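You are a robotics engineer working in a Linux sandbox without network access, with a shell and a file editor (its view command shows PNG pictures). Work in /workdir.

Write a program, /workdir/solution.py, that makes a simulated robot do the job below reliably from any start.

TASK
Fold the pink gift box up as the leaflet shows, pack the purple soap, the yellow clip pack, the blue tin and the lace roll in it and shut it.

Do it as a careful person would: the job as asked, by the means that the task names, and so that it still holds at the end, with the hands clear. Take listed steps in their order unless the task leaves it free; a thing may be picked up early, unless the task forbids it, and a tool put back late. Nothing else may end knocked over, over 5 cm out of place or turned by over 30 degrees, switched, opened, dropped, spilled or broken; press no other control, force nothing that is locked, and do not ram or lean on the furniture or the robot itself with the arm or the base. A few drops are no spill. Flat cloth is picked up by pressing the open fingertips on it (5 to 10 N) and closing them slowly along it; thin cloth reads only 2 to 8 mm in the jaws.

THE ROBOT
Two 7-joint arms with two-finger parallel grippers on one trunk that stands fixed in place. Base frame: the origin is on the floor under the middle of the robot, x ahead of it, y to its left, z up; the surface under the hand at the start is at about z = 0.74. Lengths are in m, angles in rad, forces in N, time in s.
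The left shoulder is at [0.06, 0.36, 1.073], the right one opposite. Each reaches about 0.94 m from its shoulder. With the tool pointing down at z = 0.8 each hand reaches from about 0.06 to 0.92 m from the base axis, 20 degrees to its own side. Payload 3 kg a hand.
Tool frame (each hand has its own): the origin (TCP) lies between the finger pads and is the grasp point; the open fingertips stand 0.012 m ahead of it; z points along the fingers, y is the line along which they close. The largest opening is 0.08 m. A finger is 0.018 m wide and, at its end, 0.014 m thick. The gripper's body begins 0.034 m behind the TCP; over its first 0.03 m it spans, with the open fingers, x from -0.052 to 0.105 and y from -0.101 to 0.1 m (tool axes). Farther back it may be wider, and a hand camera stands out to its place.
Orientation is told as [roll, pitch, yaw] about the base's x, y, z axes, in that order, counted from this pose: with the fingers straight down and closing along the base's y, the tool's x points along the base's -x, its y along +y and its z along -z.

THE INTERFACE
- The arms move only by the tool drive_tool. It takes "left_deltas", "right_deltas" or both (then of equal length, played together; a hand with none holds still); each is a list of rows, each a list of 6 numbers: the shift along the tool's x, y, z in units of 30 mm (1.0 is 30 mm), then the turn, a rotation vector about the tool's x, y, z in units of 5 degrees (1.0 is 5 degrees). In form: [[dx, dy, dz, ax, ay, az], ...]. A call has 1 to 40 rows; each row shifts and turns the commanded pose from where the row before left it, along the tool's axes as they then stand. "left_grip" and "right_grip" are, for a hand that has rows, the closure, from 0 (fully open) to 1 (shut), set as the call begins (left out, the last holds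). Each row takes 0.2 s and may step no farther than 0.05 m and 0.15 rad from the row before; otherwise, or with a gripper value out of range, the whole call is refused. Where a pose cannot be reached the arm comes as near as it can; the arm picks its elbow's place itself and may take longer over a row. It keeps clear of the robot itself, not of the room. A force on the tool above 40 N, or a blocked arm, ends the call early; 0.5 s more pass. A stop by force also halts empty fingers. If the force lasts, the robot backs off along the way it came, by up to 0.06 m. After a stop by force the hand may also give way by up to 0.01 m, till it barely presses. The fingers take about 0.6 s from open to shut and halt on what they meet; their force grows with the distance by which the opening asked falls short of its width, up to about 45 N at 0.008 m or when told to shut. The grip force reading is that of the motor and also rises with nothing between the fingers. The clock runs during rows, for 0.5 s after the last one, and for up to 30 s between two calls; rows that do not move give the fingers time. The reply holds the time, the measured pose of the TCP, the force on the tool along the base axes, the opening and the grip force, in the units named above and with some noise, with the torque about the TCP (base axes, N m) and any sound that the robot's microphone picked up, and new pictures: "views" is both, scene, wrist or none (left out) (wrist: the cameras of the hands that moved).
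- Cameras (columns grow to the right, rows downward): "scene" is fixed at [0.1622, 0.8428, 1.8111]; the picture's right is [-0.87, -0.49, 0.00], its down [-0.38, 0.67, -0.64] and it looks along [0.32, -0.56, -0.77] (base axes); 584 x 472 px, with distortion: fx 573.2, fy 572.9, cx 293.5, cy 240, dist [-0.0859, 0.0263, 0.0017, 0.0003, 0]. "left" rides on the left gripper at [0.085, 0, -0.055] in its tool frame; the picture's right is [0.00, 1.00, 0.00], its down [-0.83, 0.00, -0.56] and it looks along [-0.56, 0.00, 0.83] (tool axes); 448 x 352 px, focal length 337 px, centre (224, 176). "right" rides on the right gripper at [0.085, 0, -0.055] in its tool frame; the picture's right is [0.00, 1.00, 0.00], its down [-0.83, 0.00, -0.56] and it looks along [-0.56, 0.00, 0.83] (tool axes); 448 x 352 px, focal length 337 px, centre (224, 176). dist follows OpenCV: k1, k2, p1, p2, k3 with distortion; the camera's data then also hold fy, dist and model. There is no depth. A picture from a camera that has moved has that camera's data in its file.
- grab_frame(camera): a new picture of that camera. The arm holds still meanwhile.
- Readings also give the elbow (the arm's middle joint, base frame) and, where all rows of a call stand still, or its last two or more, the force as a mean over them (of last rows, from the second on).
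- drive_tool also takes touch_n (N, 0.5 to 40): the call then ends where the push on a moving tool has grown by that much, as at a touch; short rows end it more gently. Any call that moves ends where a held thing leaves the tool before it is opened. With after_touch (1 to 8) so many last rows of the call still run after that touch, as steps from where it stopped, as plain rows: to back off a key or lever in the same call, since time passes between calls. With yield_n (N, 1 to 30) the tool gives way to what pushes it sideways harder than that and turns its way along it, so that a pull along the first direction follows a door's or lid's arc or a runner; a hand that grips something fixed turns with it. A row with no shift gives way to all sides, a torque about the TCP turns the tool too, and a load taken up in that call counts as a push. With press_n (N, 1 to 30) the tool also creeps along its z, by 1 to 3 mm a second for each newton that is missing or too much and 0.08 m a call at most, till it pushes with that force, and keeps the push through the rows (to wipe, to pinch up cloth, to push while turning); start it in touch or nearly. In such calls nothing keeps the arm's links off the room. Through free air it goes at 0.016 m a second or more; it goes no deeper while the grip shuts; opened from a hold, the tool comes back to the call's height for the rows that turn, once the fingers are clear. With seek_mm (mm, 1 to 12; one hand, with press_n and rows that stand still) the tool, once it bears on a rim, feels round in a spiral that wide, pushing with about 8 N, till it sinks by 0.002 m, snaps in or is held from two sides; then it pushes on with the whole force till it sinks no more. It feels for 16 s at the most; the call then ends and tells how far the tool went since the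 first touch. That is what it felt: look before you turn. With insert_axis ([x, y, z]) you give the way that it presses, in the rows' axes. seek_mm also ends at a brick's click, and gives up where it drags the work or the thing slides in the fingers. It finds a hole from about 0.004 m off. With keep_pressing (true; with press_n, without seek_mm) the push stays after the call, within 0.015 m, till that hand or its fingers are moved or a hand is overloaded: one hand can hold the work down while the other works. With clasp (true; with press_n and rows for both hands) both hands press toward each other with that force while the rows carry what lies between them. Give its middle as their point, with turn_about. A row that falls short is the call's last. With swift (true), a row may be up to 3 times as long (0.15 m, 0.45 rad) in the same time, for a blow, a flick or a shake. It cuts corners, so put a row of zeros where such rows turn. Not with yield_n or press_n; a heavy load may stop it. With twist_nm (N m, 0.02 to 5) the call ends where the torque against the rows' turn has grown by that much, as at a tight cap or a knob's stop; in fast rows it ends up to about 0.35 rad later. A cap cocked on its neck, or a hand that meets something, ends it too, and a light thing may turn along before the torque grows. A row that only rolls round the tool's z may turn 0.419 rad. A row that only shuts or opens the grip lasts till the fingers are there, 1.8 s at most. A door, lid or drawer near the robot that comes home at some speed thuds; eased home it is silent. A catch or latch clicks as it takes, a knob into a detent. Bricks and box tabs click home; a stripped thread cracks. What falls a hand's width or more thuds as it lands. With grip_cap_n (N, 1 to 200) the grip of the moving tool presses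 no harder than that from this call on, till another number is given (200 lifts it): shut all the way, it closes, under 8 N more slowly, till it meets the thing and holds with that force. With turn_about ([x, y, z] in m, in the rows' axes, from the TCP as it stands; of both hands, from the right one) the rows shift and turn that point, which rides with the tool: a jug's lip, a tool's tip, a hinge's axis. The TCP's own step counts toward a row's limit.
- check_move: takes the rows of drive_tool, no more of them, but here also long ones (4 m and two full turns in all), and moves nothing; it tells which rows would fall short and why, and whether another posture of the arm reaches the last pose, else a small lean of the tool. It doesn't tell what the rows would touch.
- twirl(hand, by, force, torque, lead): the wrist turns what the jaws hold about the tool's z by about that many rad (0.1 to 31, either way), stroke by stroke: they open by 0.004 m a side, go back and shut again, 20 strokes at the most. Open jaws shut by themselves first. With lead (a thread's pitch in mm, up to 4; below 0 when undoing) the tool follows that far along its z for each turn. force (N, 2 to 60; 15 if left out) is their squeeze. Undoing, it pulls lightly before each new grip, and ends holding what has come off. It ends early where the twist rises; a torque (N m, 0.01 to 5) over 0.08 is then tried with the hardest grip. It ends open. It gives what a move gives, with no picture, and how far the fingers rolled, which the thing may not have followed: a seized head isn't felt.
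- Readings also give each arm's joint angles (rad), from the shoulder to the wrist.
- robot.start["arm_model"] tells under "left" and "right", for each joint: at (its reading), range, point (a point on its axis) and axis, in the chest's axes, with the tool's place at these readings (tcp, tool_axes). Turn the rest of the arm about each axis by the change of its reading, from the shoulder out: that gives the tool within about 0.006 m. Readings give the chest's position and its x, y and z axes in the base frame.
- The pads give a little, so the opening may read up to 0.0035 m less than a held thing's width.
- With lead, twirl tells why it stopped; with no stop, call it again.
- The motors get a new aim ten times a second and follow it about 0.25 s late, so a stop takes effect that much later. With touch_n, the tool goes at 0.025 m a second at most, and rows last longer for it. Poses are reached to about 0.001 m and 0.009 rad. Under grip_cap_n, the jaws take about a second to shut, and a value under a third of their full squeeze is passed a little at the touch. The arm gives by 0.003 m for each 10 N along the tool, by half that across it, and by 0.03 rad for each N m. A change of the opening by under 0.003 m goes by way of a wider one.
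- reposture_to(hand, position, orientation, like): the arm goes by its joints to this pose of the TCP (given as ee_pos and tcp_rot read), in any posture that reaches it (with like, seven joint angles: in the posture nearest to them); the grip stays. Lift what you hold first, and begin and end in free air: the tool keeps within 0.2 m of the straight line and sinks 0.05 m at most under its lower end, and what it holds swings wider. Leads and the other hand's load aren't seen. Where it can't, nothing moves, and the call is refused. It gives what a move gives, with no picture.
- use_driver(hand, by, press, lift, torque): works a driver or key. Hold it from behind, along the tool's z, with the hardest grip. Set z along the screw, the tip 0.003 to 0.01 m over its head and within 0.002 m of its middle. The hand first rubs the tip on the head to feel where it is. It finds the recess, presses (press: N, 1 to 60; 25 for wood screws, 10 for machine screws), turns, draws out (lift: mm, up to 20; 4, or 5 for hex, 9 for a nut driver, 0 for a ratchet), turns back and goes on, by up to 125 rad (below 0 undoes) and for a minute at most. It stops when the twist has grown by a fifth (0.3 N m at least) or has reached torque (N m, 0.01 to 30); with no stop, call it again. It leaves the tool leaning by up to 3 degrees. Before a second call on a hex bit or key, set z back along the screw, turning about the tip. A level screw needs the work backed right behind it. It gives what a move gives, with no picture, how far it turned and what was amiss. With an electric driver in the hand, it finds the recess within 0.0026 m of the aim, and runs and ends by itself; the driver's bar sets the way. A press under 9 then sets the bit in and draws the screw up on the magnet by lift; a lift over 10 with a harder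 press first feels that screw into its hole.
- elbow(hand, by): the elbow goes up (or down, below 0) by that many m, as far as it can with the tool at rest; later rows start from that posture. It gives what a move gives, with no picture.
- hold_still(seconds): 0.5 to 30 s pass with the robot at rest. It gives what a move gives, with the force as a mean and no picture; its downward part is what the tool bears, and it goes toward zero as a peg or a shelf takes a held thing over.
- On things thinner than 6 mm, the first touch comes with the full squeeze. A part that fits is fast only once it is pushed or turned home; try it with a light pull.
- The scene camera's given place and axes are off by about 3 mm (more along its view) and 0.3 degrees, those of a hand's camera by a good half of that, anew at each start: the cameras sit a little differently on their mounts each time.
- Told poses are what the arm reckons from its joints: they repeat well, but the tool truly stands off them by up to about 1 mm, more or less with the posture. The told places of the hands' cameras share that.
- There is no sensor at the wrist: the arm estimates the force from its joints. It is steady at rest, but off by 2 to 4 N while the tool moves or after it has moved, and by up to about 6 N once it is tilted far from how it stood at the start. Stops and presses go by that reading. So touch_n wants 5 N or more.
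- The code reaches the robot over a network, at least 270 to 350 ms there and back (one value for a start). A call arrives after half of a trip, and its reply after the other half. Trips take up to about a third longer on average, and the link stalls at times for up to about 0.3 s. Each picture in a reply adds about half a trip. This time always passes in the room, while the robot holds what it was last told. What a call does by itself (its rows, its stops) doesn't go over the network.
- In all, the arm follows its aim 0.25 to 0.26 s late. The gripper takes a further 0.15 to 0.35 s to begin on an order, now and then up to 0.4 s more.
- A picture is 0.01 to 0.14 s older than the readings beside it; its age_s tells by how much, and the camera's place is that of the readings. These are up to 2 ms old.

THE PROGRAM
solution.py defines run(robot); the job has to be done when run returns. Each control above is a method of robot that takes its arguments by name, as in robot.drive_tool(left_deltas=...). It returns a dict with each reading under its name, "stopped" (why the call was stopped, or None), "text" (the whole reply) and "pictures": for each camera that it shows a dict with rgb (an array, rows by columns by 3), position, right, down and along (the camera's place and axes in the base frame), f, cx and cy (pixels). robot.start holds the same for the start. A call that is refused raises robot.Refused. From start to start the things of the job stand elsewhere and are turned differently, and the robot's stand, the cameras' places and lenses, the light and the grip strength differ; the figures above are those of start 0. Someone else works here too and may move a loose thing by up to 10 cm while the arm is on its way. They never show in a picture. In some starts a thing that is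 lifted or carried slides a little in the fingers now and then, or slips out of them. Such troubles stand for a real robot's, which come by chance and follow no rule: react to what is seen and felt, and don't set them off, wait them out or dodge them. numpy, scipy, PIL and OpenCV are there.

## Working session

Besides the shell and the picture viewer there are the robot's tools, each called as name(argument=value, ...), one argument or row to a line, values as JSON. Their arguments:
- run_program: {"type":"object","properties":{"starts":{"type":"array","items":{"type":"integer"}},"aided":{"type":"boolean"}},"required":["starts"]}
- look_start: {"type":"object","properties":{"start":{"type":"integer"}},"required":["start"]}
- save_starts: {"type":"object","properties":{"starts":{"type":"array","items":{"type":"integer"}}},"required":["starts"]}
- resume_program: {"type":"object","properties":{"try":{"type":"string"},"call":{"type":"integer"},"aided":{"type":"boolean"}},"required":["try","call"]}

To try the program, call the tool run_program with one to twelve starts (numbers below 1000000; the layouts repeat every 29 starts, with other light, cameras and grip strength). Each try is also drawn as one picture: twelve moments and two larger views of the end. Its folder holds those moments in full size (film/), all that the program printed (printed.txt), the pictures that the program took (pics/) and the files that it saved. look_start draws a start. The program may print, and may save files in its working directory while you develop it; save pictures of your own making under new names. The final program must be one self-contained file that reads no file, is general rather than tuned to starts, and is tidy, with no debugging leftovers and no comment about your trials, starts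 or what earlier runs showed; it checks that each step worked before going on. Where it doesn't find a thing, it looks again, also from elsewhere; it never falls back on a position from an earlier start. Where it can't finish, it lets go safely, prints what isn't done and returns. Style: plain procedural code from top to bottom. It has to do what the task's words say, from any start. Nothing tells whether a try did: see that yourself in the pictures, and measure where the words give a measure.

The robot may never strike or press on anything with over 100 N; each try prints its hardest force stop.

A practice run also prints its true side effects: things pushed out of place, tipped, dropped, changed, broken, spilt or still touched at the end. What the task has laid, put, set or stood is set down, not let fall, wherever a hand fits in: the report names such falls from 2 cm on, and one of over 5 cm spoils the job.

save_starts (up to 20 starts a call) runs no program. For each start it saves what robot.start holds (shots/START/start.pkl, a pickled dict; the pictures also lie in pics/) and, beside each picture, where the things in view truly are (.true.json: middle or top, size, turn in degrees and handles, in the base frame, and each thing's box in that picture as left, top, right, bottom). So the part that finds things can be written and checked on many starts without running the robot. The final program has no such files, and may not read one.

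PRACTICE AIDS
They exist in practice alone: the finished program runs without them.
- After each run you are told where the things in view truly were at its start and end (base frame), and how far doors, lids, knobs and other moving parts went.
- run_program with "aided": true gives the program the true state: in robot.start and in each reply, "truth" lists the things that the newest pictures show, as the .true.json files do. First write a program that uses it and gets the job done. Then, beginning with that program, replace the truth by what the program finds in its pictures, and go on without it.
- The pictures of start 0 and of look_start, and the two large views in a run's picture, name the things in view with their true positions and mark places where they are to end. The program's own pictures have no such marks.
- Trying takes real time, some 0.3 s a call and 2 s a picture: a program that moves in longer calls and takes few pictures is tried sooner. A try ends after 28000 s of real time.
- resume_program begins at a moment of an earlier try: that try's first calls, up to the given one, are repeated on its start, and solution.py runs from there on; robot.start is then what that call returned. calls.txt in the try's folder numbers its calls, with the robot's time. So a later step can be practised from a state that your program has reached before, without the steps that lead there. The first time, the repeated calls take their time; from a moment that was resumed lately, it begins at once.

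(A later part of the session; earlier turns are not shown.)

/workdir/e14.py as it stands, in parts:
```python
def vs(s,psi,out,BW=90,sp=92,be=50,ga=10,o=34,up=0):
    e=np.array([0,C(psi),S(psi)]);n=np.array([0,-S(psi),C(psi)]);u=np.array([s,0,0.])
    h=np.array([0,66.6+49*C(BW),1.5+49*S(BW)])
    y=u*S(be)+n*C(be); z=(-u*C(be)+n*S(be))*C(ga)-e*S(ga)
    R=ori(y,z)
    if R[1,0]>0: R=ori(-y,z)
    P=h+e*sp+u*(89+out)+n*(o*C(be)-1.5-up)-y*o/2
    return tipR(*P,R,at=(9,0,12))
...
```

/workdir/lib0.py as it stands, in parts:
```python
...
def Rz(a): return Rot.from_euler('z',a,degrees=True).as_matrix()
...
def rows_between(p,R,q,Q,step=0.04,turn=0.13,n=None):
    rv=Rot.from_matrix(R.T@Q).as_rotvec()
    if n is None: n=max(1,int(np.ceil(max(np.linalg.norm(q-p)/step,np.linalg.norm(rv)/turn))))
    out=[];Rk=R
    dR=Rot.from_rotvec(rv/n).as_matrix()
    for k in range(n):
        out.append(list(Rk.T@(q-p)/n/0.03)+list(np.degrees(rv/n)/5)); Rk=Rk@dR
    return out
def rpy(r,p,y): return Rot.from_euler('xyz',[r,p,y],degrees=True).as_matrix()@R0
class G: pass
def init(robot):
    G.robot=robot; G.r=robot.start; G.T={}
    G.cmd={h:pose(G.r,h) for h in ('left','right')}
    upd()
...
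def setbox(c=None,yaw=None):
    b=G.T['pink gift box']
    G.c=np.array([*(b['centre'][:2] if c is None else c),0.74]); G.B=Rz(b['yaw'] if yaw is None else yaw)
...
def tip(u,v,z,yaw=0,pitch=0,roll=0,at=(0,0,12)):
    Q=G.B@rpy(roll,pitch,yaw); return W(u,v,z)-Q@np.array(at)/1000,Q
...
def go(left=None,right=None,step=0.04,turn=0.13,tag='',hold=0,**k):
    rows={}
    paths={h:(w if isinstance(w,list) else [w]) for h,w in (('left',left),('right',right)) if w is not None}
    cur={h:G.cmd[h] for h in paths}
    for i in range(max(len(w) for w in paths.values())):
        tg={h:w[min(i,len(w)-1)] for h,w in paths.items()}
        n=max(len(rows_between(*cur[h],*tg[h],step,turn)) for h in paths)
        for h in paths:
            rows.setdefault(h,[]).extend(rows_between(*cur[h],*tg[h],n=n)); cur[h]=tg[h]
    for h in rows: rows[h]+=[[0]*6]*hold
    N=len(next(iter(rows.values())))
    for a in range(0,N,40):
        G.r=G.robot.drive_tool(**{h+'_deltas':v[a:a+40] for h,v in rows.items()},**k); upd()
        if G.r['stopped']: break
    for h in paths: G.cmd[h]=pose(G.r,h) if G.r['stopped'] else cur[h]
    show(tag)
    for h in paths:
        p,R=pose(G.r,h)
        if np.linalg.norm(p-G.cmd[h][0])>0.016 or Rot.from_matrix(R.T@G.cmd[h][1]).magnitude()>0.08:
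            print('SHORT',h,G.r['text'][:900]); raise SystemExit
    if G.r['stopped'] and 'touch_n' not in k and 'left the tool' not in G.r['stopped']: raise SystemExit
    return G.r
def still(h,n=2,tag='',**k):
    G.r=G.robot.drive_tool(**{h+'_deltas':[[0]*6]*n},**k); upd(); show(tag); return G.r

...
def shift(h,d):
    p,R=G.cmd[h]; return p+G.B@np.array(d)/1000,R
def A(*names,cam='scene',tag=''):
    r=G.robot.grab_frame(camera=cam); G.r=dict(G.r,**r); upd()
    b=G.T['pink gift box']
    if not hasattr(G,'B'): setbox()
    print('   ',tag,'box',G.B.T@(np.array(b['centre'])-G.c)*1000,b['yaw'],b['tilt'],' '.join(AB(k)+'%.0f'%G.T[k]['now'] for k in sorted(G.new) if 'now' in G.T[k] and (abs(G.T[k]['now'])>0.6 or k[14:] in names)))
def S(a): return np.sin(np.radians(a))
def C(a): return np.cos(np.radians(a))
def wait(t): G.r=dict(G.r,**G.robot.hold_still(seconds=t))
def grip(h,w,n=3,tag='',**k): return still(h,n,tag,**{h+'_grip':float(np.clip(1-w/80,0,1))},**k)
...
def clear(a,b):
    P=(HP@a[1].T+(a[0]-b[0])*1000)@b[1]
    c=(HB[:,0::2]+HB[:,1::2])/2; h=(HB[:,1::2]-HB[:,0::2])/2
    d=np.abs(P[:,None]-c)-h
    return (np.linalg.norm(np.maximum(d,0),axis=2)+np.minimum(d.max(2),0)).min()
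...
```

resume_program(
  try="050_start2",
  call=246,
  aided=true,
)

```text
start 2: the program ran to its end; ended at 536 s after 16 calls; force stops 0; side effects: gift box inner is still touched; gift box left back ear is still touched; picture: runs/051_start2/film.png
truly, at the start (base frame, m): pink gift box middle [0.531, 0.086, 0.741], turned -102.0 degrees; purple soap middle [0.638, -0.267, 0.757], turned 89.0 degrees; pink gift box inside top [0.533, 0.085, 0.743], turned -102.0 degrees; yellow clip pack middle [0.64, -0.183, 0.756], turned 89.0 degrees; blue tin middle [0.731, -0.184, 0.757], turned 89.0 degrees; lace roll middle [0.729, -0.268, 0.757], turned 89.0 degrees; pink gift box left back ear middle [0.644, 0.18, 0.741], turned to 0.0 degrees (shut 90.0, open 0.0); pink gift box left lid wing middle [0.729, 0.151, 0.741], turned to 0.0 degrees (shut 90.0, open 0.0); pink gift box back wall middle [0.62, 0.067, 0.741], turned to -0.0 degrees (shut 90.0, open 0.0); pink gift box left side middle [0.555, 0.199, 0.741], turned to 0.0 degrees (shut 90.0, open 0.0); pink gift box lid middle [0.704, 0.049, 0.741], turned to -0.0 degrees (shut 90.0, open 0.0); board of goods middle [0.682, -0.226, 0.744], turned 89.0 degrees; pink gift box right side middle [0.507, -0.028, 0.741], turned to 0.0 degrees (shut 90.0, open 0.0); pink gift box lid flap middle [0.784, 0.032, 0.741], turned to 0.0 degrees (shut 90.0, open 0.0); pink gift box left front ear middle [0.465, 0.218, 0.741], turned to -0.0 degrees (shut 90.0, open 0.0); pink gift box right back ear middle [0.596, -0.047, 0.741], turned to 0.0 degrees (shut 90.0, open 0.0)
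truly, at the end (base frame, m): pink gift box middle [0.531, 0.108, 0.76], turned -103.0 degrees; pink gift box inside top [0.533, 0.108, 0.762], turned -103.0 degrees; yellow clip pack middle [0.545, 0.153, 0.78], turned 77.0 degrees; blue tin middle [0.509, 0.112, 0.771], turned 76.0 degrees; lace roll middle [0.559, 0.101, 0.771], turned 76.0 degrees; pink gift box left side middle [0.551, 0.191, 0.803], turned to 89.4 degrees (shut 90.0, open 0.0); pink gift box left back ear middle [0.61, 0.15, 0.797], turned to 82.2 degrees (shut 90.0, open 0.0); pink gift box inner wall middle [0.472, 0.117, 0.786], turned to 98.4 degrees (shut 90.0, open 0.0); pink gift box front wall middle [0.465, 0.119, 0.785], turned to 89.5 degrees (shut 90.0, open 0.0); pink gift box wall top middle [0.467, 0.113, 0.81], turned to 80.6 degrees (shut 90.0, open 0.0); pink gift box back wall middle [0.618, 0.086, 0.769], turned to 23.3 degrees (shut 90.0, open 0.0); pink gift box right back ear middle [0.578, 0.028, 0.771], turned to 88.9 degrees (shut 90.0, open 0.0); pink gift box lid middle [0.694, 0.062, 0.8], turned to -1.6 degrees (shut 90.0, open 0.0); pink gift box left lid wing middle [0.714, 0.155, 0.833], turned to 47.7 degrees (shut 90.0, open 0.0); pink gift box right lid wing middle [0.669, -0.034, 0.794], turned to 50.9 degrees (shut 90.0, open 0.0); pink gift box lid flap middle [0.738, 0.044, 0.839], turned to 98.3 degrees (shut 90.0, open 0.0)
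truly, parts that move: pink gift box left back ear turns from 90 (shut) to 0 (open) degrees: 0 at the start, 0 to 89.3 on the way, 82.2 at the end; pink gift box left lid wing turns from 90 (shut) to 0 (open) degrees: 0 at the start, 0 to 47.7 on the way, 47.7 at the end; pink gift box back wall turns from 90 (shut) to 0 (open) degrees: -0 at the start, -0 to 40.9 on the way, 23.3 at the end; pink gift box left side turns from 90 (shut) to 0 (open) degrees: 0 at the start, 0 to 90.2 on the way, 89.4 at the end; pink gift box lid turns from 90 (shut) to 0 (open) degrees: -0 at the start, -1.7 to 0.4 on the way, -1.6 at the end; pink gift box right side turns from 90 (shut) to 0 (open) degrees: 0 at the start, 0 to 89.7 on the way, 89.7 at the end; pink gift box lid flap turns from 90 (shut) to 0 (open) degrees: 0 at the start, 0 to 98.3 on the way, 98.3 at the end; pink gift box left front ear turns from 90 (shut) to 0 (open) degrees: -0 at the start, -0 to -0 on the way, -0 at the end
     box [0. 0. 1.] -103.0 0 BW=41 FW=90 IW=98 LBE=89 LLW=48 LS=90 LF=98 RBE=89 WT=81
     box [0. 0. 1.] -103.0 0 BW=41 FW=90 IW=98 LBE=89 LLW=48 LS=90 LF=98 RBE=89 WT=81
 t=522.9 | l [-249.4  -99.9  199.4] F[-1.2  1.3 -0.7] o29.8 | r [-49.6   4.2  23.4] F[-0.5  0.2 -0.5] o68.9
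     box [0. 0. 1.] -103.0 0 BW=41 FW=90 IW=98 LBE=89 LLW=48 LS=90 LF=98 RBE=89 WT=81
 t=524.8 | l [-249.4  -99.9  199.4] F[-1.   1.5 -1.2] o29.8 | r [-49.8   4.3  13.4] F[-0.1 -0.8  1.2] o68.9
     box [0. 0. 1.] -103.0 0 BW=41 FW=90 IW=98 LBE=86 LLW=48 LS=90 LF=98 RBE=89 WT=81
 t=526.4 | l [-249.4  -99.9  199.4] F[-1.5  2.5 -0.9] o29.8 | r [-49.9   4.7   8.1] F[-0.4  0.3  2.9] o68.9
     box [0. 0. 1.] -103.0 0 BW=41 FW=90 IW=98 LBE=86 LLW=48 LS=90 LF=98 RBE=89 WT=81
 t=528.7 | l [-249.4  -99.9  199.4] F[-1.4  1.9 -0.9] o29.8 | r [-50.    4.8   7.7] F[-0.5  1.2  3.3] o74.3
     box [0. 0. 1.] -103.0 0 BW=21 FW=90 IW=98 LBE=82 LLW=48 LS=90 L=-2 RBE=89 RLW=51 WT=81
 t=530.6 | l [-249.4  -99.9  199.4] F[-0.2  0.8 -1.3] o29.8 | r [-49.8   4.3  12.8] F[-0.3 -0.4 -0.3] o74.3
     box [-1.  -0.2  4. ] -104.0 2 BW=22 FW=90 IW=98 LBE=82 LLW=48 LS=90 L=-2 RBE=89 RLW=51 WT=81
 t=532.8 | l [-249.4  -99.9  199.4] F[-2.6  0.8 -1.1] o29.8 | r [-50.1   4.5  23.2] F[ 0.6 -1.1  0.2] o74.4
     box [-5.1 -0.2 11. ] -103.0 6 BW=23 FW=90 IW=98 LBE=82 LLW=48 LS=90 L=-2 RBE=89 RLW=51 WT=81
 t=535.1 | l [-249.4  -99.9  199.4] F[-2.   1.5 -2.3] o29.8 | r [-50.4   4.5  38.3] F[-0.4  0.   0.6] o74.4
     box [-10.2  -0.3  20. ] -103.0 11 BW=23 FW=90 IW=98 LBE=82 LLW=48 LS=89 L=-2 RBE=89 RLW=51 WT=81
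```

```bash
cd /workdir
cat > e15.py <<'E'
def down(x,y,z,yaw): 
    Q=rpy(0,0,yaw); return np.array([x,y,z])-Q[:,2]*0.012,Q
def pack(name,u,v,yaw,w,dy):
    t=G.T[name]; x,y,_=t['centre']; py=t['yaw']+dy
    go(right=down(x,y,0.87,py),right_grip=max(0,1-(w+20)/80))
    go(right=down(x,y,0.7565,py),step=0.02,hold=1)
    grip('right',0,n=5,grip_cap_n=15)
    go(right=down(x,y,0.87,py),step=0.03)
    go(right=[tip(u,v,130,yaw),tip(u,v,40,yaw)]);go(right=tip(u,v,11,yaw),step=0.008,hold=1,tag='set')
    grip('right',w+4,n=4)
    go(right=tip(u,v,70,yaw),step=0.02)
def push(u0,u1):
    go(right=tip(u0,3,70,180),right_grip=1-36/80);go(right=tip(u0,3,12,180),step=0.02)
    go(right=[tip(u1,3,12,180),tip(u0,3,12,180)],step=0.006);go(right=tip(u0,3,130,180));A(cam='right')
def run(robot):
    init(robot);A(); setbox();G.quiet=1
    go(left=tip(-300,-100,200,90),right=tip(230,0,150,180));A()
    pack('yellow clip pack',34,3,90,40,-90);push(-5,30)
    pack('blue tin',-35,-22,90,48,-90);go(right=shift('right',(0,0,60)))
    pack('lace roll',-35,29,90,48,-90);push(10,-21)
    pack('purple soap',4,8,180,66,0);go(right=shift('right',(0,0,60)))
    still('right',grip_cap_n=200);go(right=tip(0,0,180,90));A(cam='right')
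    for n in ('yellow clip pack','blue tin','lace roll','purple soap'): print(n,G.B.T@(np.array(G.T[n]['centre'])-G.c)*1000,G.T[n]['yaw'])
E
cat lib0.py e15.py > solution.py
```

```text
(no output)
```

resume_program(
  try="047_start2",
  call=215,
  aided=true,
)

```text
start 2: the program ran to its end; ended at 561 s after 50 calls; force stops 0; side effects: none; picture: runs/052_start2/film.png
truly, at the start (base frame, m): pink gift box middle [0.531, 0.086, 0.741], turned -102.0 degrees; purple soap middle [0.638, -0.267, 0.757], turned 89.0 degrees; pink gift box inside top [0.533, 0.085, 0.743], turned -102.0 degrees; yellow clip pack middle [0.64, -0.183, 0.756], turned 89.0 degrees; blue tin middle [0.731, -0.184, 0.757], turned 89.0 degrees; lace roll middle [0.729, -0.268, 0.757], turned 89.0 degrees; pink gift box left back ear middle [0.644, 0.18, 0.741], turned to 0.0 degrees (shut 90.0, open 0.0); pink gift box left lid wing middle [0.729, 0.151, 0.741], turned to 0.0 degrees (shut 90.0, open 0.0); pink gift box back wall middle [0.62, 0.067, 0.741], turned to -0.0 degrees (shut 90.0, open 0.0); pink gift box left side middle [0.555, 0.199, 0.741], turned to 0.0 degrees (shut 90.0, open 0.0); pink gift box lid middle [0.704, 0.049, 0.741], turned to -0.0 degrees (shut 90.0, open 0.0); board of goods middle [0.682, -0.226, 0.744], turned 89.0 degrees; pink gift box right side middle [0.507, -0.028, 0.741], turned to 0.0 degrees (shut 90.0, open 0.0); pink gift box lid flap middle [0.784, 0.032, 0.741], turned to 0.0 degrees (shut 90.0, open 0.0); pink gift box left front ear middle [0.465, 0.218, 0.741], turned to -0.0 degrees (shut 90.0, open 0.0); pink gift box right back ear middle [0.596, -0.047, 0.741], turned to 0.0 degrees (shut 90.0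, open 0.0)
truly, at the end (base frame, m): pink gift box middle [0.527, 0.1, 0.741], turned -102.0 degrees; purple soap middle [0.534, 0.093, 0.752], turned 77.0 degrees; pink gift box inside top [0.529, 0.1, 0.743], turned -102.0 degrees; yellow clip pack middle [0.518, 0.045, 0.751], turned 77.0 degrees; blue tin middle [0.519, 0.156, 0.752], turned 75.0 degrees; lace roll middle [0.568, 0.145, 0.752], turned 79.0 degrees; pink gift box wall top middle [0.465, 0.114, 0.791], turned to 80.6 degrees (shut 90.0, open 0.0); pink gift box inner wall middle [0.469, 0.113, 0.767], turned to 98.5 degrees (shut 90.0, open 0.0); pink gift box front wall middle [0.462, 0.115, 0.766], turned to 89.5 degrees (shut 90.0, open 0.0); pink gift box right back ear middle [0.576, 0.024, 0.766], turned to 89.0 degrees (shut 90.0, open 0.0); pink gift box left back ear middle [0.603, 0.149, 0.766], turned to 89.3 degrees (shut 90.0, open 0.0); pink gift box right side middle [0.508, 0.011, 0.766], turned to 89.7 degrees (shut 90.0, open 0.0); pink gift box left side middle [0.547, 0.19, 0.766], turned to 90.1 degrees (shut 90.0, open 0.0); pink gift box lid middle [0.677, 0.068, 0.811], turned to 0.1 degrees (shut 90.0, open 0.0); pink gift box back wall middle [0.611, 0.082, 0.757], turned to 38.8 degrees (shut 90.0, open 0.0); pink gift box lid flap middle [0.709, 0.061, 0.863], turned to 98.3 degrees (shut 90.0, open 0.0)
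truly, parts that move: pink gift box left back ear turns from 90 (shut) to 0 (open) degrees: 0 at the start, 0 to 89.3 on the way, 89.3 at the end; pink gift box left lid wing turns from 90 (shut) to 0 (open) degrees: 0 at the start, 0 to 47.7 on the way, 47.7 at the end; pink gift box back wall turns from 90 (shut) to 0 (open) degrees: -0 at the start, -0 to 40.9 on the way, 38.8 at the end; pink gift box left side turns from 90 (shut) to 0 (open) degrees: 0 at the start, 0 to 90.2 on the way, 90.1 at the end; pink gift box lid turns from 90 (shut) to 0 (open) degrees: -0 at the start, -0 to 0.4 on the way, 0.1 at the end; pink gift box right side turns from 90 (shut) to 0 (open) degrees: 0 at the start, 0 to 89.7 on the way, 89.7 at the end; pink gift box lid flap turns from 90 (shut) to 0 (open) degrees: 0 at the start, 0 to 98.3 on the way, 98.3 at the end; pink gift box left front ear turns from 90 (shut) to 0 (open) degrees: -0 at the start, -0 to -0 on the way, -0 at the end
     box [0. 0. 1.] -103.0 0 BW=41 FW=90 IW=98 LBE=89 LLW=48 LS=90 RBE=89 RLW=51 RS=90 WT=81
     box [0. 0. 1.] -103.0 0 BW=41 FW=90 IW=98 LS=90 LF=98 RBE=89 RLW=51 RS=90 WT=81
set t=470.8 | l [-300.3  -99.5  199. ] F[ 0.4  0.4 -2.4] o29.8 | r [33.9  2.6 11. ] F[-1.4 -0.9  2.4] o39.2
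     box [1.  0.2 1. ] -103.0 0 BW=41 FW=90 IW=98 LBE=89 LLW=48 LS=90 RBE=89 RS=90 WT=81
set t=499.9 | l [-300.   -99.7  199.3] F[-1.8  0.7 -0.8] o29.8 | r [-34.9 -22.4  10.5] F[0.5 0.1 2.2] o46.2
set t=520.8 | l [-300.1  -99.7  199.3] F[-0.8  0.3 -3.5] o29.8 | r [-35.6  28.3  10.8] F[ 0.2 -0.3  3.2] o47.2
     box [-1.5 -2.4  1. ] -102.0 0 BW=39 FW=90 IW=98 LBE=89 LS=90 RBE=89 RLW=51 RS=90 WT=81
set t=550.8 | l [-300.1  -99.7  199.3] F[ 0.4  2.  -0.7] o29.8 | r [ 3.8  6.9 11.5] F[-0.4  0.5  3.5] o65.6
     box [-1.5 -2.4  1. ] -102.0 0 BW=39 FW=90 IW=98 LBE=89 LS=90 LF=98 RBE=89 RS=90 WT=81
yellow clip pack [54.1  1.2 11. ] 77.0
blue tin [-54.3 -22.8  12. ] 75.0
lace roll [-54.6  27.4  12. ] 79.0
purple soap [ 3.7  6.  12. ] 77.0
```

```bash
cd /workdir; tail -1 runs/052_start2/calls.txt; python3 - <<'E'
s=open('e14.py').read()
s=s[:s.index('def run')]+'''def run(robot):
    init(robot);A(); setbox();G.quiet=1
    K,H='right','left';PS=138
    go(right=tip(100,120,220,270),left=tip(-100,-100,150,90))
    h=lambda z: tip(0,-64,z,90,-40,at=(9,0,12))
    go(left=h(80),left_grip=1-50/80);go(left=h(56),step=0.01);go(left=h(49),step=0.003,hold=1)
    k=lambda v,z: tip(35,v+9,z,270)
    go(right=[k(215,200),k(215,82)],right_grip=0.95)
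    P=[k(66.6+174.5*C(a)+1.5*S(a),1.5+173*S(a)-np.interp(a,(43,90),(33,10))) for a in range(43,89,3)]
    q=lambda a,r: k(66.6+r*C(a)+1.5*S(a),50.5+r*S(a)-1.5*C(a))
    go(right=P+[q(a,np.interp(a,(90,180),(112,100))) for a in range(93,PS+1,3)],tag='pushed');A()
    go(left=h(60),step=0.003);A(cam='left');go(left=[tip(-60,-120,110,90,-20),tip(-200,-80,150,90)]);A()
    print(clear(q(PS,106),vs(-1,PS,22)))
    go(left=[vs(-1,PS,60,up=30),vs(-1,PS,22,up=8),vs(-1,PS,22)],left_grip=1-34/80);A()
    go(right=shift('right',(0,10,20)),step=0.005)
    go(right=[tip(200,60,200,180),tip(220,0,180,90),vs(1,PS,60,up=30),vs(1,PS,22,up=8),vs(1,PS,22)],right_grip=1-34/80);A()
    for out,p in ((10,135),(0,133),(-4,133)):
        go(left=vs(-1,p,out),right=vs(1,p,out),step=0.005,hold=1,tag='in');A()
    for a0,a1 in ((134,142),(142,150),(150,156)):
        r=range(a0+2,a1+1,2)
        go(left=[vs(-1,a,-4) for a in r],right=[vs(1,a,-4) for a in r],tag='dn');A()
'''
open('e14.py','w').write(s)
E
cat lib0.py e14.py > solution.py
```

```text
265 560.6 s grab_frame
```

resume_program(
  try="052_start2",
  call=265,
  aided=true,
)

```text
start 2: the program ran to its end; ended at 565 s after 2 calls; force stops 0; side effects: none; picture: runs/053_start2/film.png
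truly, at the start (base frame, m): pink gift box middle [0.531, 0.086, 0.741], turned -102.0 degrees; purple soap middle [0.638, -0.267, 0.757], turned 89.0 degrees; pink gift box inside top [0.533, 0.085, 0.743], turned -102.0 degrees; yellow clip pack middle [0.64, -0.183, 0.756], turned 89.0 degrees; blue tin middle [0.731, -0.184, 0.757], turned 89.0 degrees; lace roll middle [0.729, -0.268, 0.757], turned 89.0 degrees; pink gift box left back ear middle [0.644, 0.18, 0.741], turned to 0.0 degrees (shut 90.0, open 0.0); pink gift box left lid wing middle [0.729, 0.151, 0.741], turned to 0.0 degrees (shut 90.0, open 0.0); pink gift box back wall middle [0.62, 0.067, 0.741], turned to -0.0 degrees (shut 90.0, open 0.0); pink gift box left side middle [0.555, 0.199, 0.741], turned to 0.0 degrees (shut 90.0, open 0.0); pink gift box lid middle [0.704, 0.049, 0.741], turned to -0.0 degrees (shut 90.0, open 0.0); board of goods middle [0.682, -0.226, 0.744], turned 89.0 degrees; pink gift box right side middle [0.507, -0.028, 0.741], turned to 0.0 degrees (shut 90.0, open 0.0); pink gift box lid flap middle [0.784, 0.032, 0.741], turned to 0.0 degrees (shut 90.0, open 0.0); pink gift box left front ear middle [0.465, 0.218, 0.741], turned to -0.0 degrees (shut 90.0, open 0.0); pink gift box right back ear middle [0.596, -0.047, 0.741], turned to 0.0 degrees (shut 90.0, open 0.0)
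truly, at the end (base frame, m): pink gift box middle [0.527, 0.1, 0.741], turned -102.0 degrees; purple soap middle [0.534, 0.093, 0.752], turned 77.0 degrees; pink gift box inside top [0.529, 0.1, 0.743], turned -102.0 degrees; yellow clip pack middle [0.518, 0.045, 0.751], turned 77.0 degrees; pink gift box right lid wing middle [0.649, -0.027, 0.824], turned to 51.0 degrees (shut 90.0, open 0.0); pink gift box lid flap middle [0.709, 0.061, 0.863], turned to 98.3 degrees (shut 90.0, open 0.0); pink gift box lid middle [0.677, 0.068, 0.811], turned to 0.1 degrees (shut 90.0, open 0.0); pink gift box right back ear middle [0.576, 0.024, 0.766], turned to 89.0 degrees (shut 90.0, open 0.0); pink gift box left side middle [0.547, 0.19, 0.766], turned to 90.1 degrees (shut 90.0, open 0.0); pink gift box right side middle [0.508, 0.011, 0.766], turned to 89.7 degrees (shut 90.0, open 0.0); pink gift box back wall middle [0.611, 0.082, 0.757], turned to 38.8 degrees (shut 90.0, open 0.0); pink gift box wall top middle [0.465, 0.114, 0.791], turned to 80.6 degrees (shut 90.0, open 0.0); pink gift box left lid wing middle [0.692, 0.166, 0.823], turned to 47.7 degrees (shut 90.0, open 0.0); pink gift box left back ear middle [0.603, 0.149, 0.766], turned to 89.3 degrees (shut 90.0, open 0.0); pink gift box front wall middle [0.462, 0.115, 0.766], turned to 89.5 degrees (shut 90.0, open 0.0); pink gift box inner wall middle [0.469, 0.113, 0.767], turned to 98.5 degrees (shut 90.0, open 0.0)
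truly, parts that move: pink gift box left back ear turns from 90 (shut) to 0 (open) degrees: 0 at the start, 0 to 89.3 on the way, 89.3 at the end; pink gift box left lid wing turns from 90 (shut) to 0 (open) degrees: 0 at the start, 0 to 47.7 on the way, 47.7 at the end; pink gift box back wall turns from 90 (shut) to 0 (open) degrees: -0 at the start, -0 to 40.9 on the way, 38.8 at the end; pink gift box left side turns from 90 (shut) to 0 (open) degrees: 0 at the start, 0 to 90.2 on the way, 90.1 at the end; pink gift box lid turns from 90 (shut) to 0 (open) degrees: -0 at the start, -0 to 0.4 on the way, 0.1 at the end; pink gift box right side turns from 90 (shut) to 0 (open) degrees: 0 at the start, 0 to 89.7 on the way, 89.7 at the end; pink gift box lid flap turns from 90 (shut) to 0 (open) degrees: 0 at the start, 0 to 98.3 on the way, 98.3 at the end; pink gift box left front ear turns from 90 (shut) to 0 (open) degrees: -0 at the start, -0 to -0 on the way, -0 at the end
     box [0. 0. 1.] -102.0 0 BW=39 FW=90 IW=98 LBE=89 LS=90 LF=98 RBE=89 RS=90 WT=81
SHORT left time: 565.3
left_ee_pos: [0.4684, 0.2892, 0.9199]
left_tcp_rot: [0.001, 0.002, -0.213]
left_wrist_force: [1.1, 3.5, -0.8]
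left_ft_torque: [-0.32, 0.03, 0.06]
left_opening: 0.0298
left_grasp_force: 0.0
left_joint angles: [-1.574, 0.803, 1.689, 2.583, -1.018, 0.998, 0.675]
left_elbow: [0.141, 0.5809, 1.3]
right_ee_pos: [0.585, 0.0256, 0.957]
right_tcp_rot: [-0.002, 0.003, -2.11]
right_wrist_force: [-0.2, 0.4, 1.0]
right_ft_torque: [-0.14, -0.19, 0.13]
right_opening: 0.0696
right_grasp_force: 0.2
right_joint angles: [1.66, 1.484, -1.698, 1.686, 1.473, 1.686, 2.073]
right_elbow: [0.1142, -0.0401, 1.111]
right hand out of reach, approached as far as the arm can: row 16 (row 16: joint 7 at its end (1 is at the shoulder); short by 0.006 m and 0.122 rad)
left joints allow a turn about the tool's z of: [4.363, -1.92]
right joints allow a turn about the tool's z of: [0.0, -5.76]
chest position: [-
```

```bash
cd /workdir; python3 - <<'E'
s=open('lib0.py').read()
s=s.replace("def rpy(",'''def heading(R,h):
    z=R[:,2]; ax=np.cross(z,[0,0,-1.]); n=np.linalg.norm(ax)
    x=(Rot.from_rotvec(ax/n*np.arctan2(n,-z[2])).apply(R[:,0]) if n>1e-9 else R[:,0])
    lo=-250 if h=='left' else -90
    return (np.degrees(np.arctan2(-x[1],-x[0]))-lo)%360+lo
def rows_h(h,p,R,q,Q,step=0.04,turn=0.13,n=None):
    a,b=heading(R,h),heading(Q,h)
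    if abs(a-b)<100: return rows_between(p,R,q,Q,step,turn,n)
    A0,B0=Rz(-a)@R,Rz(-b)@Q; rv=Rot.from_matrix(A0.T@B0).as_rotvec()
    if n is None: n=int(np.ceil(max(np.linalg.norm(q-p)/step,(np.radians(abs(a-b))+np.linalg.norm(rv))/turn)))
    P=[(p+(q-p)*t,Rz(a+(b-a)*t)@A0@Rot.from_rotvec(rv*t).as_matrix()) for t in np.linspace(0,1,n+1)]
    return [rows_between(*P[i],*P[i+1],n=1)[0] for i in range(n)]
def rpy(''',1)
s=s.replace("len(rows_between(*cur[h],*tg[h],step,turn))","len(rows_h(h,*cur[h],*tg[h],step,turn))").replace("extend(rows_between(*cur[h],*tg[h],n=n))","extend(rows_h(h,*cur[h],*tg[h],n=n))")
open('lib0.py','w').write(s)
E
cat lib0.py e14.py > solution.py
```

```text
(no output)
```

resume_program(
  try="052_start2",
  call=265,
  aided=true,
)

```text
start 2: the program ran to its end; ended at 613 s after 29 calls; force stops 0; side effects: gift box lid is still touched; gift box right dust is still touched; gift box left dust is still touched; picture: runs/054_start2/film.png
truly, at the start (base frame, m): pink gift box middle [0.531, 0.086, 0.741], turned -102.0 degrees; purple soap middle [0.638, -0.267, 0.757], turned 89.0 degrees; pink gift box inside top [0.533, 0.085, 0.743], turned -102.0 degrees; yellow clip pack middle [0.64, -0.183, 0.756], turned 89.0 degrees; blue tin middle [0.731, -0.184, 0.757], turned 89.0 degrees; lace roll middle [0.729, -0.268, 0.757], turned 89.0 degrees; pink gift box left back ear middle [0.644, 0.18, 0.741], turned to 0.0 degrees (shut 90.0, open 0.0); pink gift box left lid wing middle [0.729, 0.151, 0.741], turned to 0.0 degrees (shut 90.0, open 0.0); pink gift box back wall middle [0.62, 0.067, 0.741], turned to -0.0 degrees (shut 90.0, open 0.0); pink gift box left side middle [0.555, 0.199, 0.741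], turned to 0.0 degrees (shut 90.0, open 0.0); pink gift box lid middle [0.704, 0.049, 0.741], turned to -0.0 degrees (shut 90.0, open 0.0); board of goods middle [0.682, -0.226, 0.744], turned 89.0 degrees; pink gift box right side middle [0.507, -0.028, 0.741], turned to 0.0 degrees (shut 90.0, open 0.0); pink gift box lid flap middle [0.784, 0.032, 0.741], turned to 0.0 degrees (shut 90.0, open 0.0); pink gift box left front ear middle [0.465, 0.218, 0.741], turned to -0.0 degrees (shut 90.0, open 0.0); pink gift box right back ear middle [0.596, -0.047, 0.741], turned to 0.0 degrees (shut 90.0, open 0.0)
truly, at the end (base frame, m): pink gift box middle [0.515, 0.102, 0.741], turned -102.0 degrees; purple soap middle [0.522, 0.095, 0.752], turned 76.0 degrees; yellow clip pack middle [0.505, 0.048, 0.751], turned 77.0 degrees; blue tin middle [0.504, 0.16, 0.752], turned 74.0 degrees; pink gift box left lid wing middle [0.533, 0.187, 0.805], turned to 90.2 degrees (shut 90.0, open 0.0); pink gift box right lid wing middle [0.498, 0.02, 0.805], turned to 97.9 degrees (shut 90.0, open 0.0); pink gift box left side middle [0.534, 0.192, 0.766], turned to 90.0 degrees (shut 90.0, open 0.0); pink gift box right side middle [0.495, 0.013, 0.766], turned to 89.6 degrees (shut 90.0, open 0.0); pink gift box lid middle [0.526, 0.1, 0.82], turned to 61.1 degrees (shut 90.0, open 0.0); pink gift box left back ear middle [0.59, 0.152, 0.766], turned to 90.0 degrees (shut 90.0, open 0.0); pink gift box right back ear middle [0.563, 0.026, 0.766], turned to 90.0 degrees (shut 90.0, open 0.0); pink gift box right front ear middle [0.44, 0.055, 0.766], turned to 89.6 degrees (shut 90.0, open 0.0); pink gift box lid flap middle [0.467, 0.113, 0.83], turned to 98.3 degrees (shut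 90.0, open 0.0); pink gift box wall top middle [0.452, 0.116, 0.791], turned to 80.8 degrees (shut 90.0, open 0.0); pink gift box inner wall middle [0.456, 0.115, 0.767], turned to 98.2 degrees (shut 90.0, open 0.0); pink gift box back wall middle [0.58, 0.089, 0.766], turned to 90.5 degrees (shut 90.0, open 0.0)
truly, parts that move: pink gift box left back ear turns from 90 (shut) to 0 (open) degrees: 0 at the start, 0 to 90 on the way, 90 at the end; pink gift box left lid wing turns from 90 (shut) to 0 (open) degrees: 0 at the start, 0 to 90.6 on the way, 90.2 at the end; pink gift box back wall turns from 90 (shut) to 0 (open) degrees: -0 at the start, -0 to 90.5 on the way, 90.5 at the end; pink gift box left side turns from 90 (shut) to 0 (open) degrees: 0 at the start, 0 to 90.1 on the way, 90 at the end; pink gift box lid turns from 90 (shut) to 0 (open) degrees: -0 at the start, -0 to 61.1 on the way, 61.1 at the end; pink gift box right side turns from 90 (shut) to 0 (open) degrees: 0 at the start, 0 to 89.7 on the way, 89.6 at the end; pink gift box lid flap turns from 90 (shut) to 0 (open) degrees: 0 at the start, 0 to 98.3 on the way, 98.3 at the end; pink gift box left front ear turns from 90 (shut) to 0 (open) degrees: -0 at the start, -0 to -0 on the way, -0 at the end
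     box [0. 0. 1.] -102.0 0 BW=39 FW=90 IW=98 LBE=89 LS=90 RBE=89 RLW=51 RS=90 WT=81
pushed t=581.7 | l [ -1.  -56.2  58.3] F[-2.7 -1.6 13.7] o49.4 | r [ 34.5  -1.4 122.6] F[0.3 0.1 3.1] o3.7
     box [0. 0. 1.] -102.0 0 BW=90 IW=98 LBE=90 LLW=48 LS=90 L=47 RBE=90 RLW=51 RS=90 WT=81
     box [0. 0. 1.] -102.0 0 BW=90 FW=90 IW=98 LLW=48 LS=90 L=47 RBE=90 RLW=51 RS=90 WT=81
     box [ 0.6 -2.9  1. ] -103.0 0 BW=90 FW=90 IW=98 LBE=90 LLW=48 L=46 RBE=90 RLW=51 RS=90 WT=81
14.41281741498106
     box [ 1.2 -5.9  1. ] -104.0 0 BW=90 LBE=90 LLW=48 LS=90 L=46 LF=98 RBE=90 RLW=51 RS=90 WT=81
     box [  3.7 -12.5   1. ] -100.0 0 BW=90 LBE=90 LLW=48 LS=90 L=42 LF=98 RBE=90 RLW=51 RS=90 WT=81
in t=602.2 | l [-88.3   3.6 103.2] F[-2.4  2.  -2.3] o33.8 | r [ 87.1   2.7 103.4] F[1.3 0.4 0.6] o33.8
     box [ -0.6 -16.5   1. ] -102.0 0 BW=89 LBE=90 LLW=61 LS=90 L=38 LF=98 RBE=90 RLW=62 RS=90 WT=81
in t=604.4 | l [-79.4   5.8 105.2] F[-5.7  0.5  0. ] o34.1 | r [ 78.6   5.1 105.4] F[5.  0.6 0.9] o34.3
     box [ -0.2 -18.4   1. ] -102.0 0 BW=86 LBE=90 LLW=82 LS=90 L=39 LF=98 RBE=89 RLW=84 RS=90 WT=81
in t=606.1 | l [-76.6   5.6 105.2] F[-7.3  0.7 -0.7] o34.2 | r [ 74.5   5.3 105.8] F[5.5 0.2 1.1] o34.3
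     box [  0.  -19.4   1. ] -102.0 0 BW=86 LBE=90 LLW=90 LS=90 L=38 LF=98 RBE=89 RLW=96 RS=90 WT=81
dn t=608.3 | l [-75.6  -2.1  95. ] F[-5.5  2.2 -0.9] o34.1 | r [74.4 -3.5 95.2] F[4.3 0.5 1.8] o34.3
     box [  0.4 -16.3   1. ] -102.0 0 BW=87 LBE=90 LLW=90 LS=90 L=48 LF=98 RBE=89 RLW=98 RS=90 WT=81
dn t=610.5 | l [-75.5  -7.9  85.5] F[-4.8  3.4  1.5] o34.2 | r [74.7 -9.  85.6] F[ 3.5 -0.1  1.8] o34.2
     box [ -0.  -14.3   1. ] -102.0 0 BW=89 LBE=90 LLW=91 LS=90 L=55 LF=98 RBE=90 RLW=98 RS=90 WT=81
dn t=612.4 | l [-75.7 -11.3  77.7] F[-4.7  1.4 -2. ] o34.1 | r [ 74.5 -12.6  77.6] F[ 3.8 -0.3  3.3] o34.2
     box [  0.5 -12.2   1. ] -102.0 0 IW=98 LBE=90 LLW=90 LS=90 L=61 LF=98 RBE=90 RLW=98 RS=90 WT=81
```

```bash
cd /workdir; tail -1 runs/054_start2/calls.txt; python3 - <<'E'
s=open('e14.py').read()
s=s[:s.index('def run')]+'''def run(robot):
    init(robot);A(); setbox([0.527,0.1],-102);G.quiet=1
    for h,s in (('left',-1),('right',1)): G.cmd[h]=vs(s,156,-4)
    r=range(158,165,2)
    go(left=[vs(-1,a,-2) for a in r],right=[vs(1,a,-2) for a in r],tag='dn');A()
    go(left=vs(-1,164,6),right=vs(1,164,6),step=0.004);A()
    go(left=vs(-1,164,12,up=10),right=vs(1,164,12,up=10),step=0.004);A()
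    go(left=vs(-1,164,60,up=50),right=vs(1,164,60,up=50),step=0.01);A();wait(5);A();setbox()
    go(left=tip(-250,0,200,90),right=tip(100,0,200,90))
    go(right=tip(0,-25,130,90),right_grip=0.95)
    for z in (90,75,65,55,48):
        go(right=tip(0,-25,z,90),step=0.004,hold=2,tag='p');A(cam='right')
    wait(3)
    for z in (53,60,100):
        go(right=tip(0,-25,z,90),step=0.004,hold=2);A(cam='right')
    for i in range(3): wait(10);A(cam='right')
'''
open('e17.py','w').write(s)
E
cat lib0.py e17.py > solution.py
```

```text
294 612.7 s grab_frame
```

resume_program(
  try="054_start2",
  call=294,
  aided=true,
)

```text
start 2: the program ran to its end; ended at 691 s after 36 calls; force stops 0; side effects: none; picture: runs/055_start2/film.png
truly, at the start (base frame, m): pink gift box middle [0.531, 0.086, 0.741], turned -102.0 degrees; purple soap middle [0.638, -0.267, 0.757], turned 89.0 degrees; pink gift box inside top [0.533, 0.085, 0.743], turned -102.0 degrees; yellow clip pack middle [0.64, -0.183, 0.756], turned 89.0 degrees; blue tin middle [0.731, -0.184, 0.757], turned 89.0 degrees; lace roll middle [0.729, -0.268, 0.757], turned 89.0 degrees; pink gift box left back ear middle [0.644, 0.18, 0.741], turned to 0.0 degrees (shut 90.0, open 0.0); pink gift box left lid wing middle [0.729, 0.151, 0.741], turned to 0.0 degrees (shut 90.0, open 0.0); pink gift box back wall middle [0.62, 0.067, 0.741], turned to -0.0 degrees (shut 90.0, open 0.0); pink gift box left side middle [0.555, 0.199, 0.741], turned to 0.0 degrees (shut 90.0, open 0.0); pink gift box lid middle [0.704, 0.049, 0.741], turned to -0.0 degrees (shut 90.0, open 0.0); board of goods middle [0.682, -0.226, 0.744], turned 89.0 degrees; pink gift box right side middle [0.507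, -0.028, 0.741], turned to 0.0 degrees (shut 90.0, open 0.0); pink gift box lid flap middle [0.784, 0.032, 0.741], turned to 0.0 degrees (shut 90.0, open 0.0); pink gift box left front ear middle [0.465, 0.218, 0.741], turned to -0.0 degrees (shut 90.0, open 0.0); pink gift box right back ear middle [0.596, -0.047, 0.741], turned to 0.0 degrees (shut 90.0, open 0.0)
truly, at the end (base frame, m): pink gift box lid middle [0.521, 0.105, 0.789], turned to 91.1 degrees (shut 90.0, open 0.0); pink gift box wall top middle [0.455, 0.119, 0.791], turned to 80.8 degrees (shut 90.0, open 0.0); pink gift box lid flap middle [0.465, 0.117, 0.767], turned to 98.2 degrees (shut 90.0, open 0.0); pink gift box inner wall middle [0.458, 0.118, 0.767], turned to 98.2 degrees (shut 90.0, open 0.0); pink gift box front wall middle [0.451, 0.119, 0.766], turned to 89.5 degrees (shut 90.0, open 0.0); pink gift box right lid wing middle [0.501, 0.02, 0.771], turned to 87.8 degrees (shut 90.0, open 0.0); pink gift box left lid wing middle [0.537, 0.191, 0.771], turned to 87.8 degrees (shut 90.0, open 0.0); pink gift box back wall middle [0.582, 0.092, 0.766], turned to 90.5 degrees (shut 90.0, open 0.0); pink gift box right side middle [0.498, 0.016, 0.766], turned to 89.6 degrees (shut 90.0, open 0.0); pink gift box left side middle [0.535, 0.196, 0.766], turned to 89.9 degrees (shut 90.0, open 0.0); pink gift box left back ear middle [0.592, 0.156, 0.766], turned to 90.0 degrees (shut 90.0, open 0.0); board of goods middle [0.682, -0.226, 0.744], turned 89.0 degrees; box leaflet middle [0.929, 0.023, 0.873], turned -87.0 degrees
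truly, parts that move: pink gift box left back ear turns from 90 (shut) to 0 (open) degrees: 0 at the start, 0 to 90 on the way, 90 at the end; pink gift box left lid wing turns from 90 (shut) to 0 (open) degrees: 0 at the start, 0 to 90.6 on the way, 87.8 at the end; pink gift box back wall turns from 90 (shut) to 0 (open) degrees: -0 at the start, -0 to 90.5 on the way, 90.5 at the end; pink gift box left side turns from 90 (shut) to 0 (open) degrees: 0 at the start, 0 to 90.1 on the way, 89.9 at the end; pink gift box lid turns from 90 (shut) to 0 (open) degrees: -0 at the start, -0 to 91.1 on the way, 91.1 at the end; pink gift box right side turns from 90 (shut) to 0 (open) degrees: 0 at the start, 0 to 89.7 on the way, 89.6 at the end; pink gift box lid flap turns from 90 (shut) to 0 (open) degrees: 0 at the start, 0 to 98.5 on the way, 98.2 at the end; pink gift box left front ear turns from 90 (shut) to 0 (open) degrees: -0 at the start, -0 to -0 on the way, -0 at the end
     box [0. 0. 1.] -102.0 0 IW=98 LBE=90 LLW=90 LS=90 L=61 LF=98 RBE=90 RLW=98 RS=90 WT=81
dn t=614.9 | l [-77.2 -14.7  66.2] F[-2.   0.4  0.8] o33.8 | r [ 75.9 -15.2  65.7] F[ 3.3 -0.7  1.9] o34.1
     box [ -0.4 -12.4   1. ] -102.0 0 IW=98 LBE=90 LLW=88 LS=90 L=70 LF=98 RBE=90 RLW=93 RS=90 WT=81
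     box [ -3.4 -13.    1. ] -102.0 0 IW=98 LBE=90 LLW=88 LS=90 L=70 LF=98 RBE=90 RLW=88 RS=90 WT=81
     box [ -3.4 -13.    1. ] -102.0 0 IW=98 LBE=90 LLW=88 LS=90 L=70 LF=98 RBE=90 RLW=88 RS=90 WT=81
     box [ -3.4 -13.    1. ] -102.0 0 BW=90 LBE=90 LLW=88 LS=90 L=70 LF=98 RBE=90 RLW=88 RS=90 WT=81
     box [ -3.4 -13.    1. ] -102.0 0 BW=90 LBE=90 LLW=88 LS=90 L=70 LF=98 RBE=90 RLW=88 RS=90 WT=81
p t=635.4 | l [-251.2    0.5  200.9] F[-0.4  1.1 -1.5] o33.7 | r [  0.4 -24.4  91. ] F[ 1.4 -0.   1.4] o3.5
     box [0. 0. 1.] -102.0 0 BW=90 FW=90 IW=98 LBE=90 LLW=88 LS=90 L=70 LF=98 RS=90 WT=81
p t=637.9 | l [-251.2    0.4  200.9] F[ 0.   1.3 -1.5] o33.7 | r [ -0.3 -24.9  76.2] F[-0.6 -0.6  2.8] o3.4
     box [0. 0. 1.] -102.0 0 BW=90 FW=90 IW=98 LBE=90 LLW=88 LS=90 L=76 LF=98 RS=90 WT=81
p t=640.2 | l [-251.2    0.5  200.9] F[-0.5  1.2 -2.6] o33.7 | r [  0.3 -25.   66.4] F[0.6 0.  3.9] o3.5
     box [0. 0. 1.] -102.0 0 BW=90 FW=90 IW=98 LBE=90 LLW=88 LS=90 L=81 LF=98 RS=90 WT=81
p t=642.5 | l [-251.2    0.4  200.9] F[-1.4  0.2 -2. ] o33.7 | r [ -0.3 -24.8  56.7] F[-0.4 -1.1  4.7] o3.5
     box [0. 0. 1.] -102.0 0 BW=90 FW=90 IW=98 LBE=90 LLW=88 LS=90 L=87 LF=98 RS=90 WT=81
p t=644.5 | l [-251.2    0.4  200.9] F[ 0.1  0.8 -0.9] o33.7 | r [ -0.1 -24.6  49.3] F[-1.1 -1.   4.9] o3.5
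     box [0. 0. 1.] -102.0 0 BW=90 FW=90 IW=98 LBE=90 LLW=88 LS=90 L=91 LF=98 RS=90 WT=81
     box [0. 0. 1.] -102.0 0 BW=90 FW=90 IW=98 LBE=90 LLW=88 LS=90 L=91 LF=98 RS=90 WT=81
     box [0. 0. 1.] -102.0 0 BW=90 FW=90 IW=98 LBE=90 LLW=88 LS=90 L=91 LF=98 RS=90 WT=81
     box [0. 0. 1.] -102.0 0 BW=90 FW=90 IW=98 LBE=90 LLW=88 LS=90 L=91 LF=98 RLW=88 RS=90 WT=81
     box [0. 0. 1.] -102.0 0 BW=90 FW=90 IW=98 LBE=90 LLW=88 LS=90 L=91 LF=98 RLW=88 RS=90 WT=81
     box [0. 0. 1.] -102.0 0 BW=90 FW=90 IW=98 LBE=90 LLW=88 LS=90 L=91 LF=98 RLW=88 RS=90 WT=81
     box [0. 0. 1.] -102.0 0 BW=90 FW=90 IW=98 LBE=90 LLW=88 LS=90 L=91 LF=98 RLW=88 RS=90 WT=81
```

```bash
cd /workdir
cat tmp/lay.py; cat tmp/top.py; cat tmp/mont.py
```

```text
import json,glob,numpy as np,pickle
def truth(i):
    T={}
    for f in glob.glob(f'shots/{i}/pics/*.true.json'):
        d=json.load(open(f))
        for t in (d if isinstance(d,list) else d['things']): T[t['name']]=t
    return T
if __name__=='__main__':
  for i in range(29):
    T=truth(i); b=T.get('pink gift box'); g=T.get('board of goods'); l=T.get('box leaflet')
    s=f"{i:2d} box {b['centre'][0]:.2f} {b['centre'][1]:.2f} {b['yaw']:5.0f}" if b else f'{i} none'
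    if g:
        a=np.radians(g['yaw']);R=np.array([[np.cos(a),-np.sin(a)],[np.sin(a),np.cos(a)]])
        c=np.array([[x,y] for x in(-.085,.085) for y in(-.095,.095)])@R.T+g['centre'][:2]
        s+=f" | board {g['centre'][0]:.2f} {g['centre'][1]:.2f} {g['yaw']:5.0f} x {c[:,0].min():.2f}..{c[:,0].max():.2f} ymax {c[:,1].max():.2f}"
    if l: s+=f" | leaflet {l['centre'][0]:.2f} {l['centre'][1]:.2f} {l['yaw']} foot {l['centre'][0]-.0965:.2f}"
    r=pickle.load(open(f'shots/{i}/start.pkl','rb'))
    s+=f" | chest {r['chest position'][2]:.3f}"
    print(s)
import pickle,cv2,numpy as np,json
def proj(c,X):
    d=X-np.array(c['position']); z=d@np.array(c['along']); x=(d@np.array(c['right']))/z; y=(d@np.array(c['down']))/z
    bad=(z<0.05)|(x*x+y*y>1.2)
    if 'dist' in c:
        k1,k2,p1,p2,k3=c['dist']; r=x*x+y*y; s=1+k1*r+k2*r*r+k3*r**3
        x,y=x*s+2*p1*x*y+p2*(r+2*x*x), y*s+p1*(r+2*y*y)+2*p2*x*y
    return np.where(bad[...,None],-9,np.stack([c['cx']+c['f']*x, c['cy']+c.get('fy',c['f'])*y],-1))
s=0.0035
x,y=np.meshgrid(np.arange(1.0,0.2,-s),np.arange(0.6,-0.5,-s),indexing='ij')
ims=[]
for i in range(29):
    c=pickle.load(open(f'shots/{i}/start.pkl','rb'))['pictures']['scene']
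    if c.get('model')!='radial': print(i,{k:v for k,v in c.items() if k!='rgb'})
    uv=proj(c,np.stack([x,y,0*x+0.742],-1)).astype(np.float32)
    im=cv2.remap(c['rgb'][:,:,::-1],uv[...,0],uv[...,1],cv2.INTER_LINEAR)
    for gx in (0.3,0.5,0.8): cv2.line(im,(0,int((1-gx)/s)),(400,int((1-gx)/s)),(0,255,255))
    cv2.line(im,(int(0.6/s),0),(int(0.6/s),400),(0,255,255))
    for sy in (.36,-.36): cv2.circle(im,(int((0.6-sy)/s),int(0.94/s)),int(0.79/s),(255,128,0))
    cv2.putText(im,str(i),(5,20),0,0.7,(0,0,255),2); ims.append(im)
ims.append(im*0)
cv2.imwrite('tmp/m0.png',np.vstack([np.hstack(ims[r*5:r*5+5]) for r in range(6)]))
import sys,glob
from PIL import Image
# usage: mont.py run cam cols scale [idx...]
run=sorted(glob.glob(f'/workdir/runs/{sys.argv[1]}*'))[-1]; cam=sys.argv[2]; cols=int(sys.argv[3]); sc=float(sys.argv[4])
fs=sorted(glob.glob(f'{run}/pics/*_{cam}.png')) if cam!='film' else sorted(glob.glob(f'{run}/film/*.png'))
if len(sys.argv)>5: fs=[fs[int(i)] for i in sys.argv[5:]]
ims=[Image.open(f) for f in fs]; w,h=[int(x*sc) for x in ims[0].size]
W=Image.new('RGB',(w*cols,h*((len(ims)+cols-1)//cols)))
for i,m in enumerate(ims): W.paste(m.resize((w,h),Image.LANCZOS),((i%cols)*w,(i//cols)*h))
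W.save('/workdir/tmp/m1.png'); print([f.split('/')[-1] for f in fs])
```

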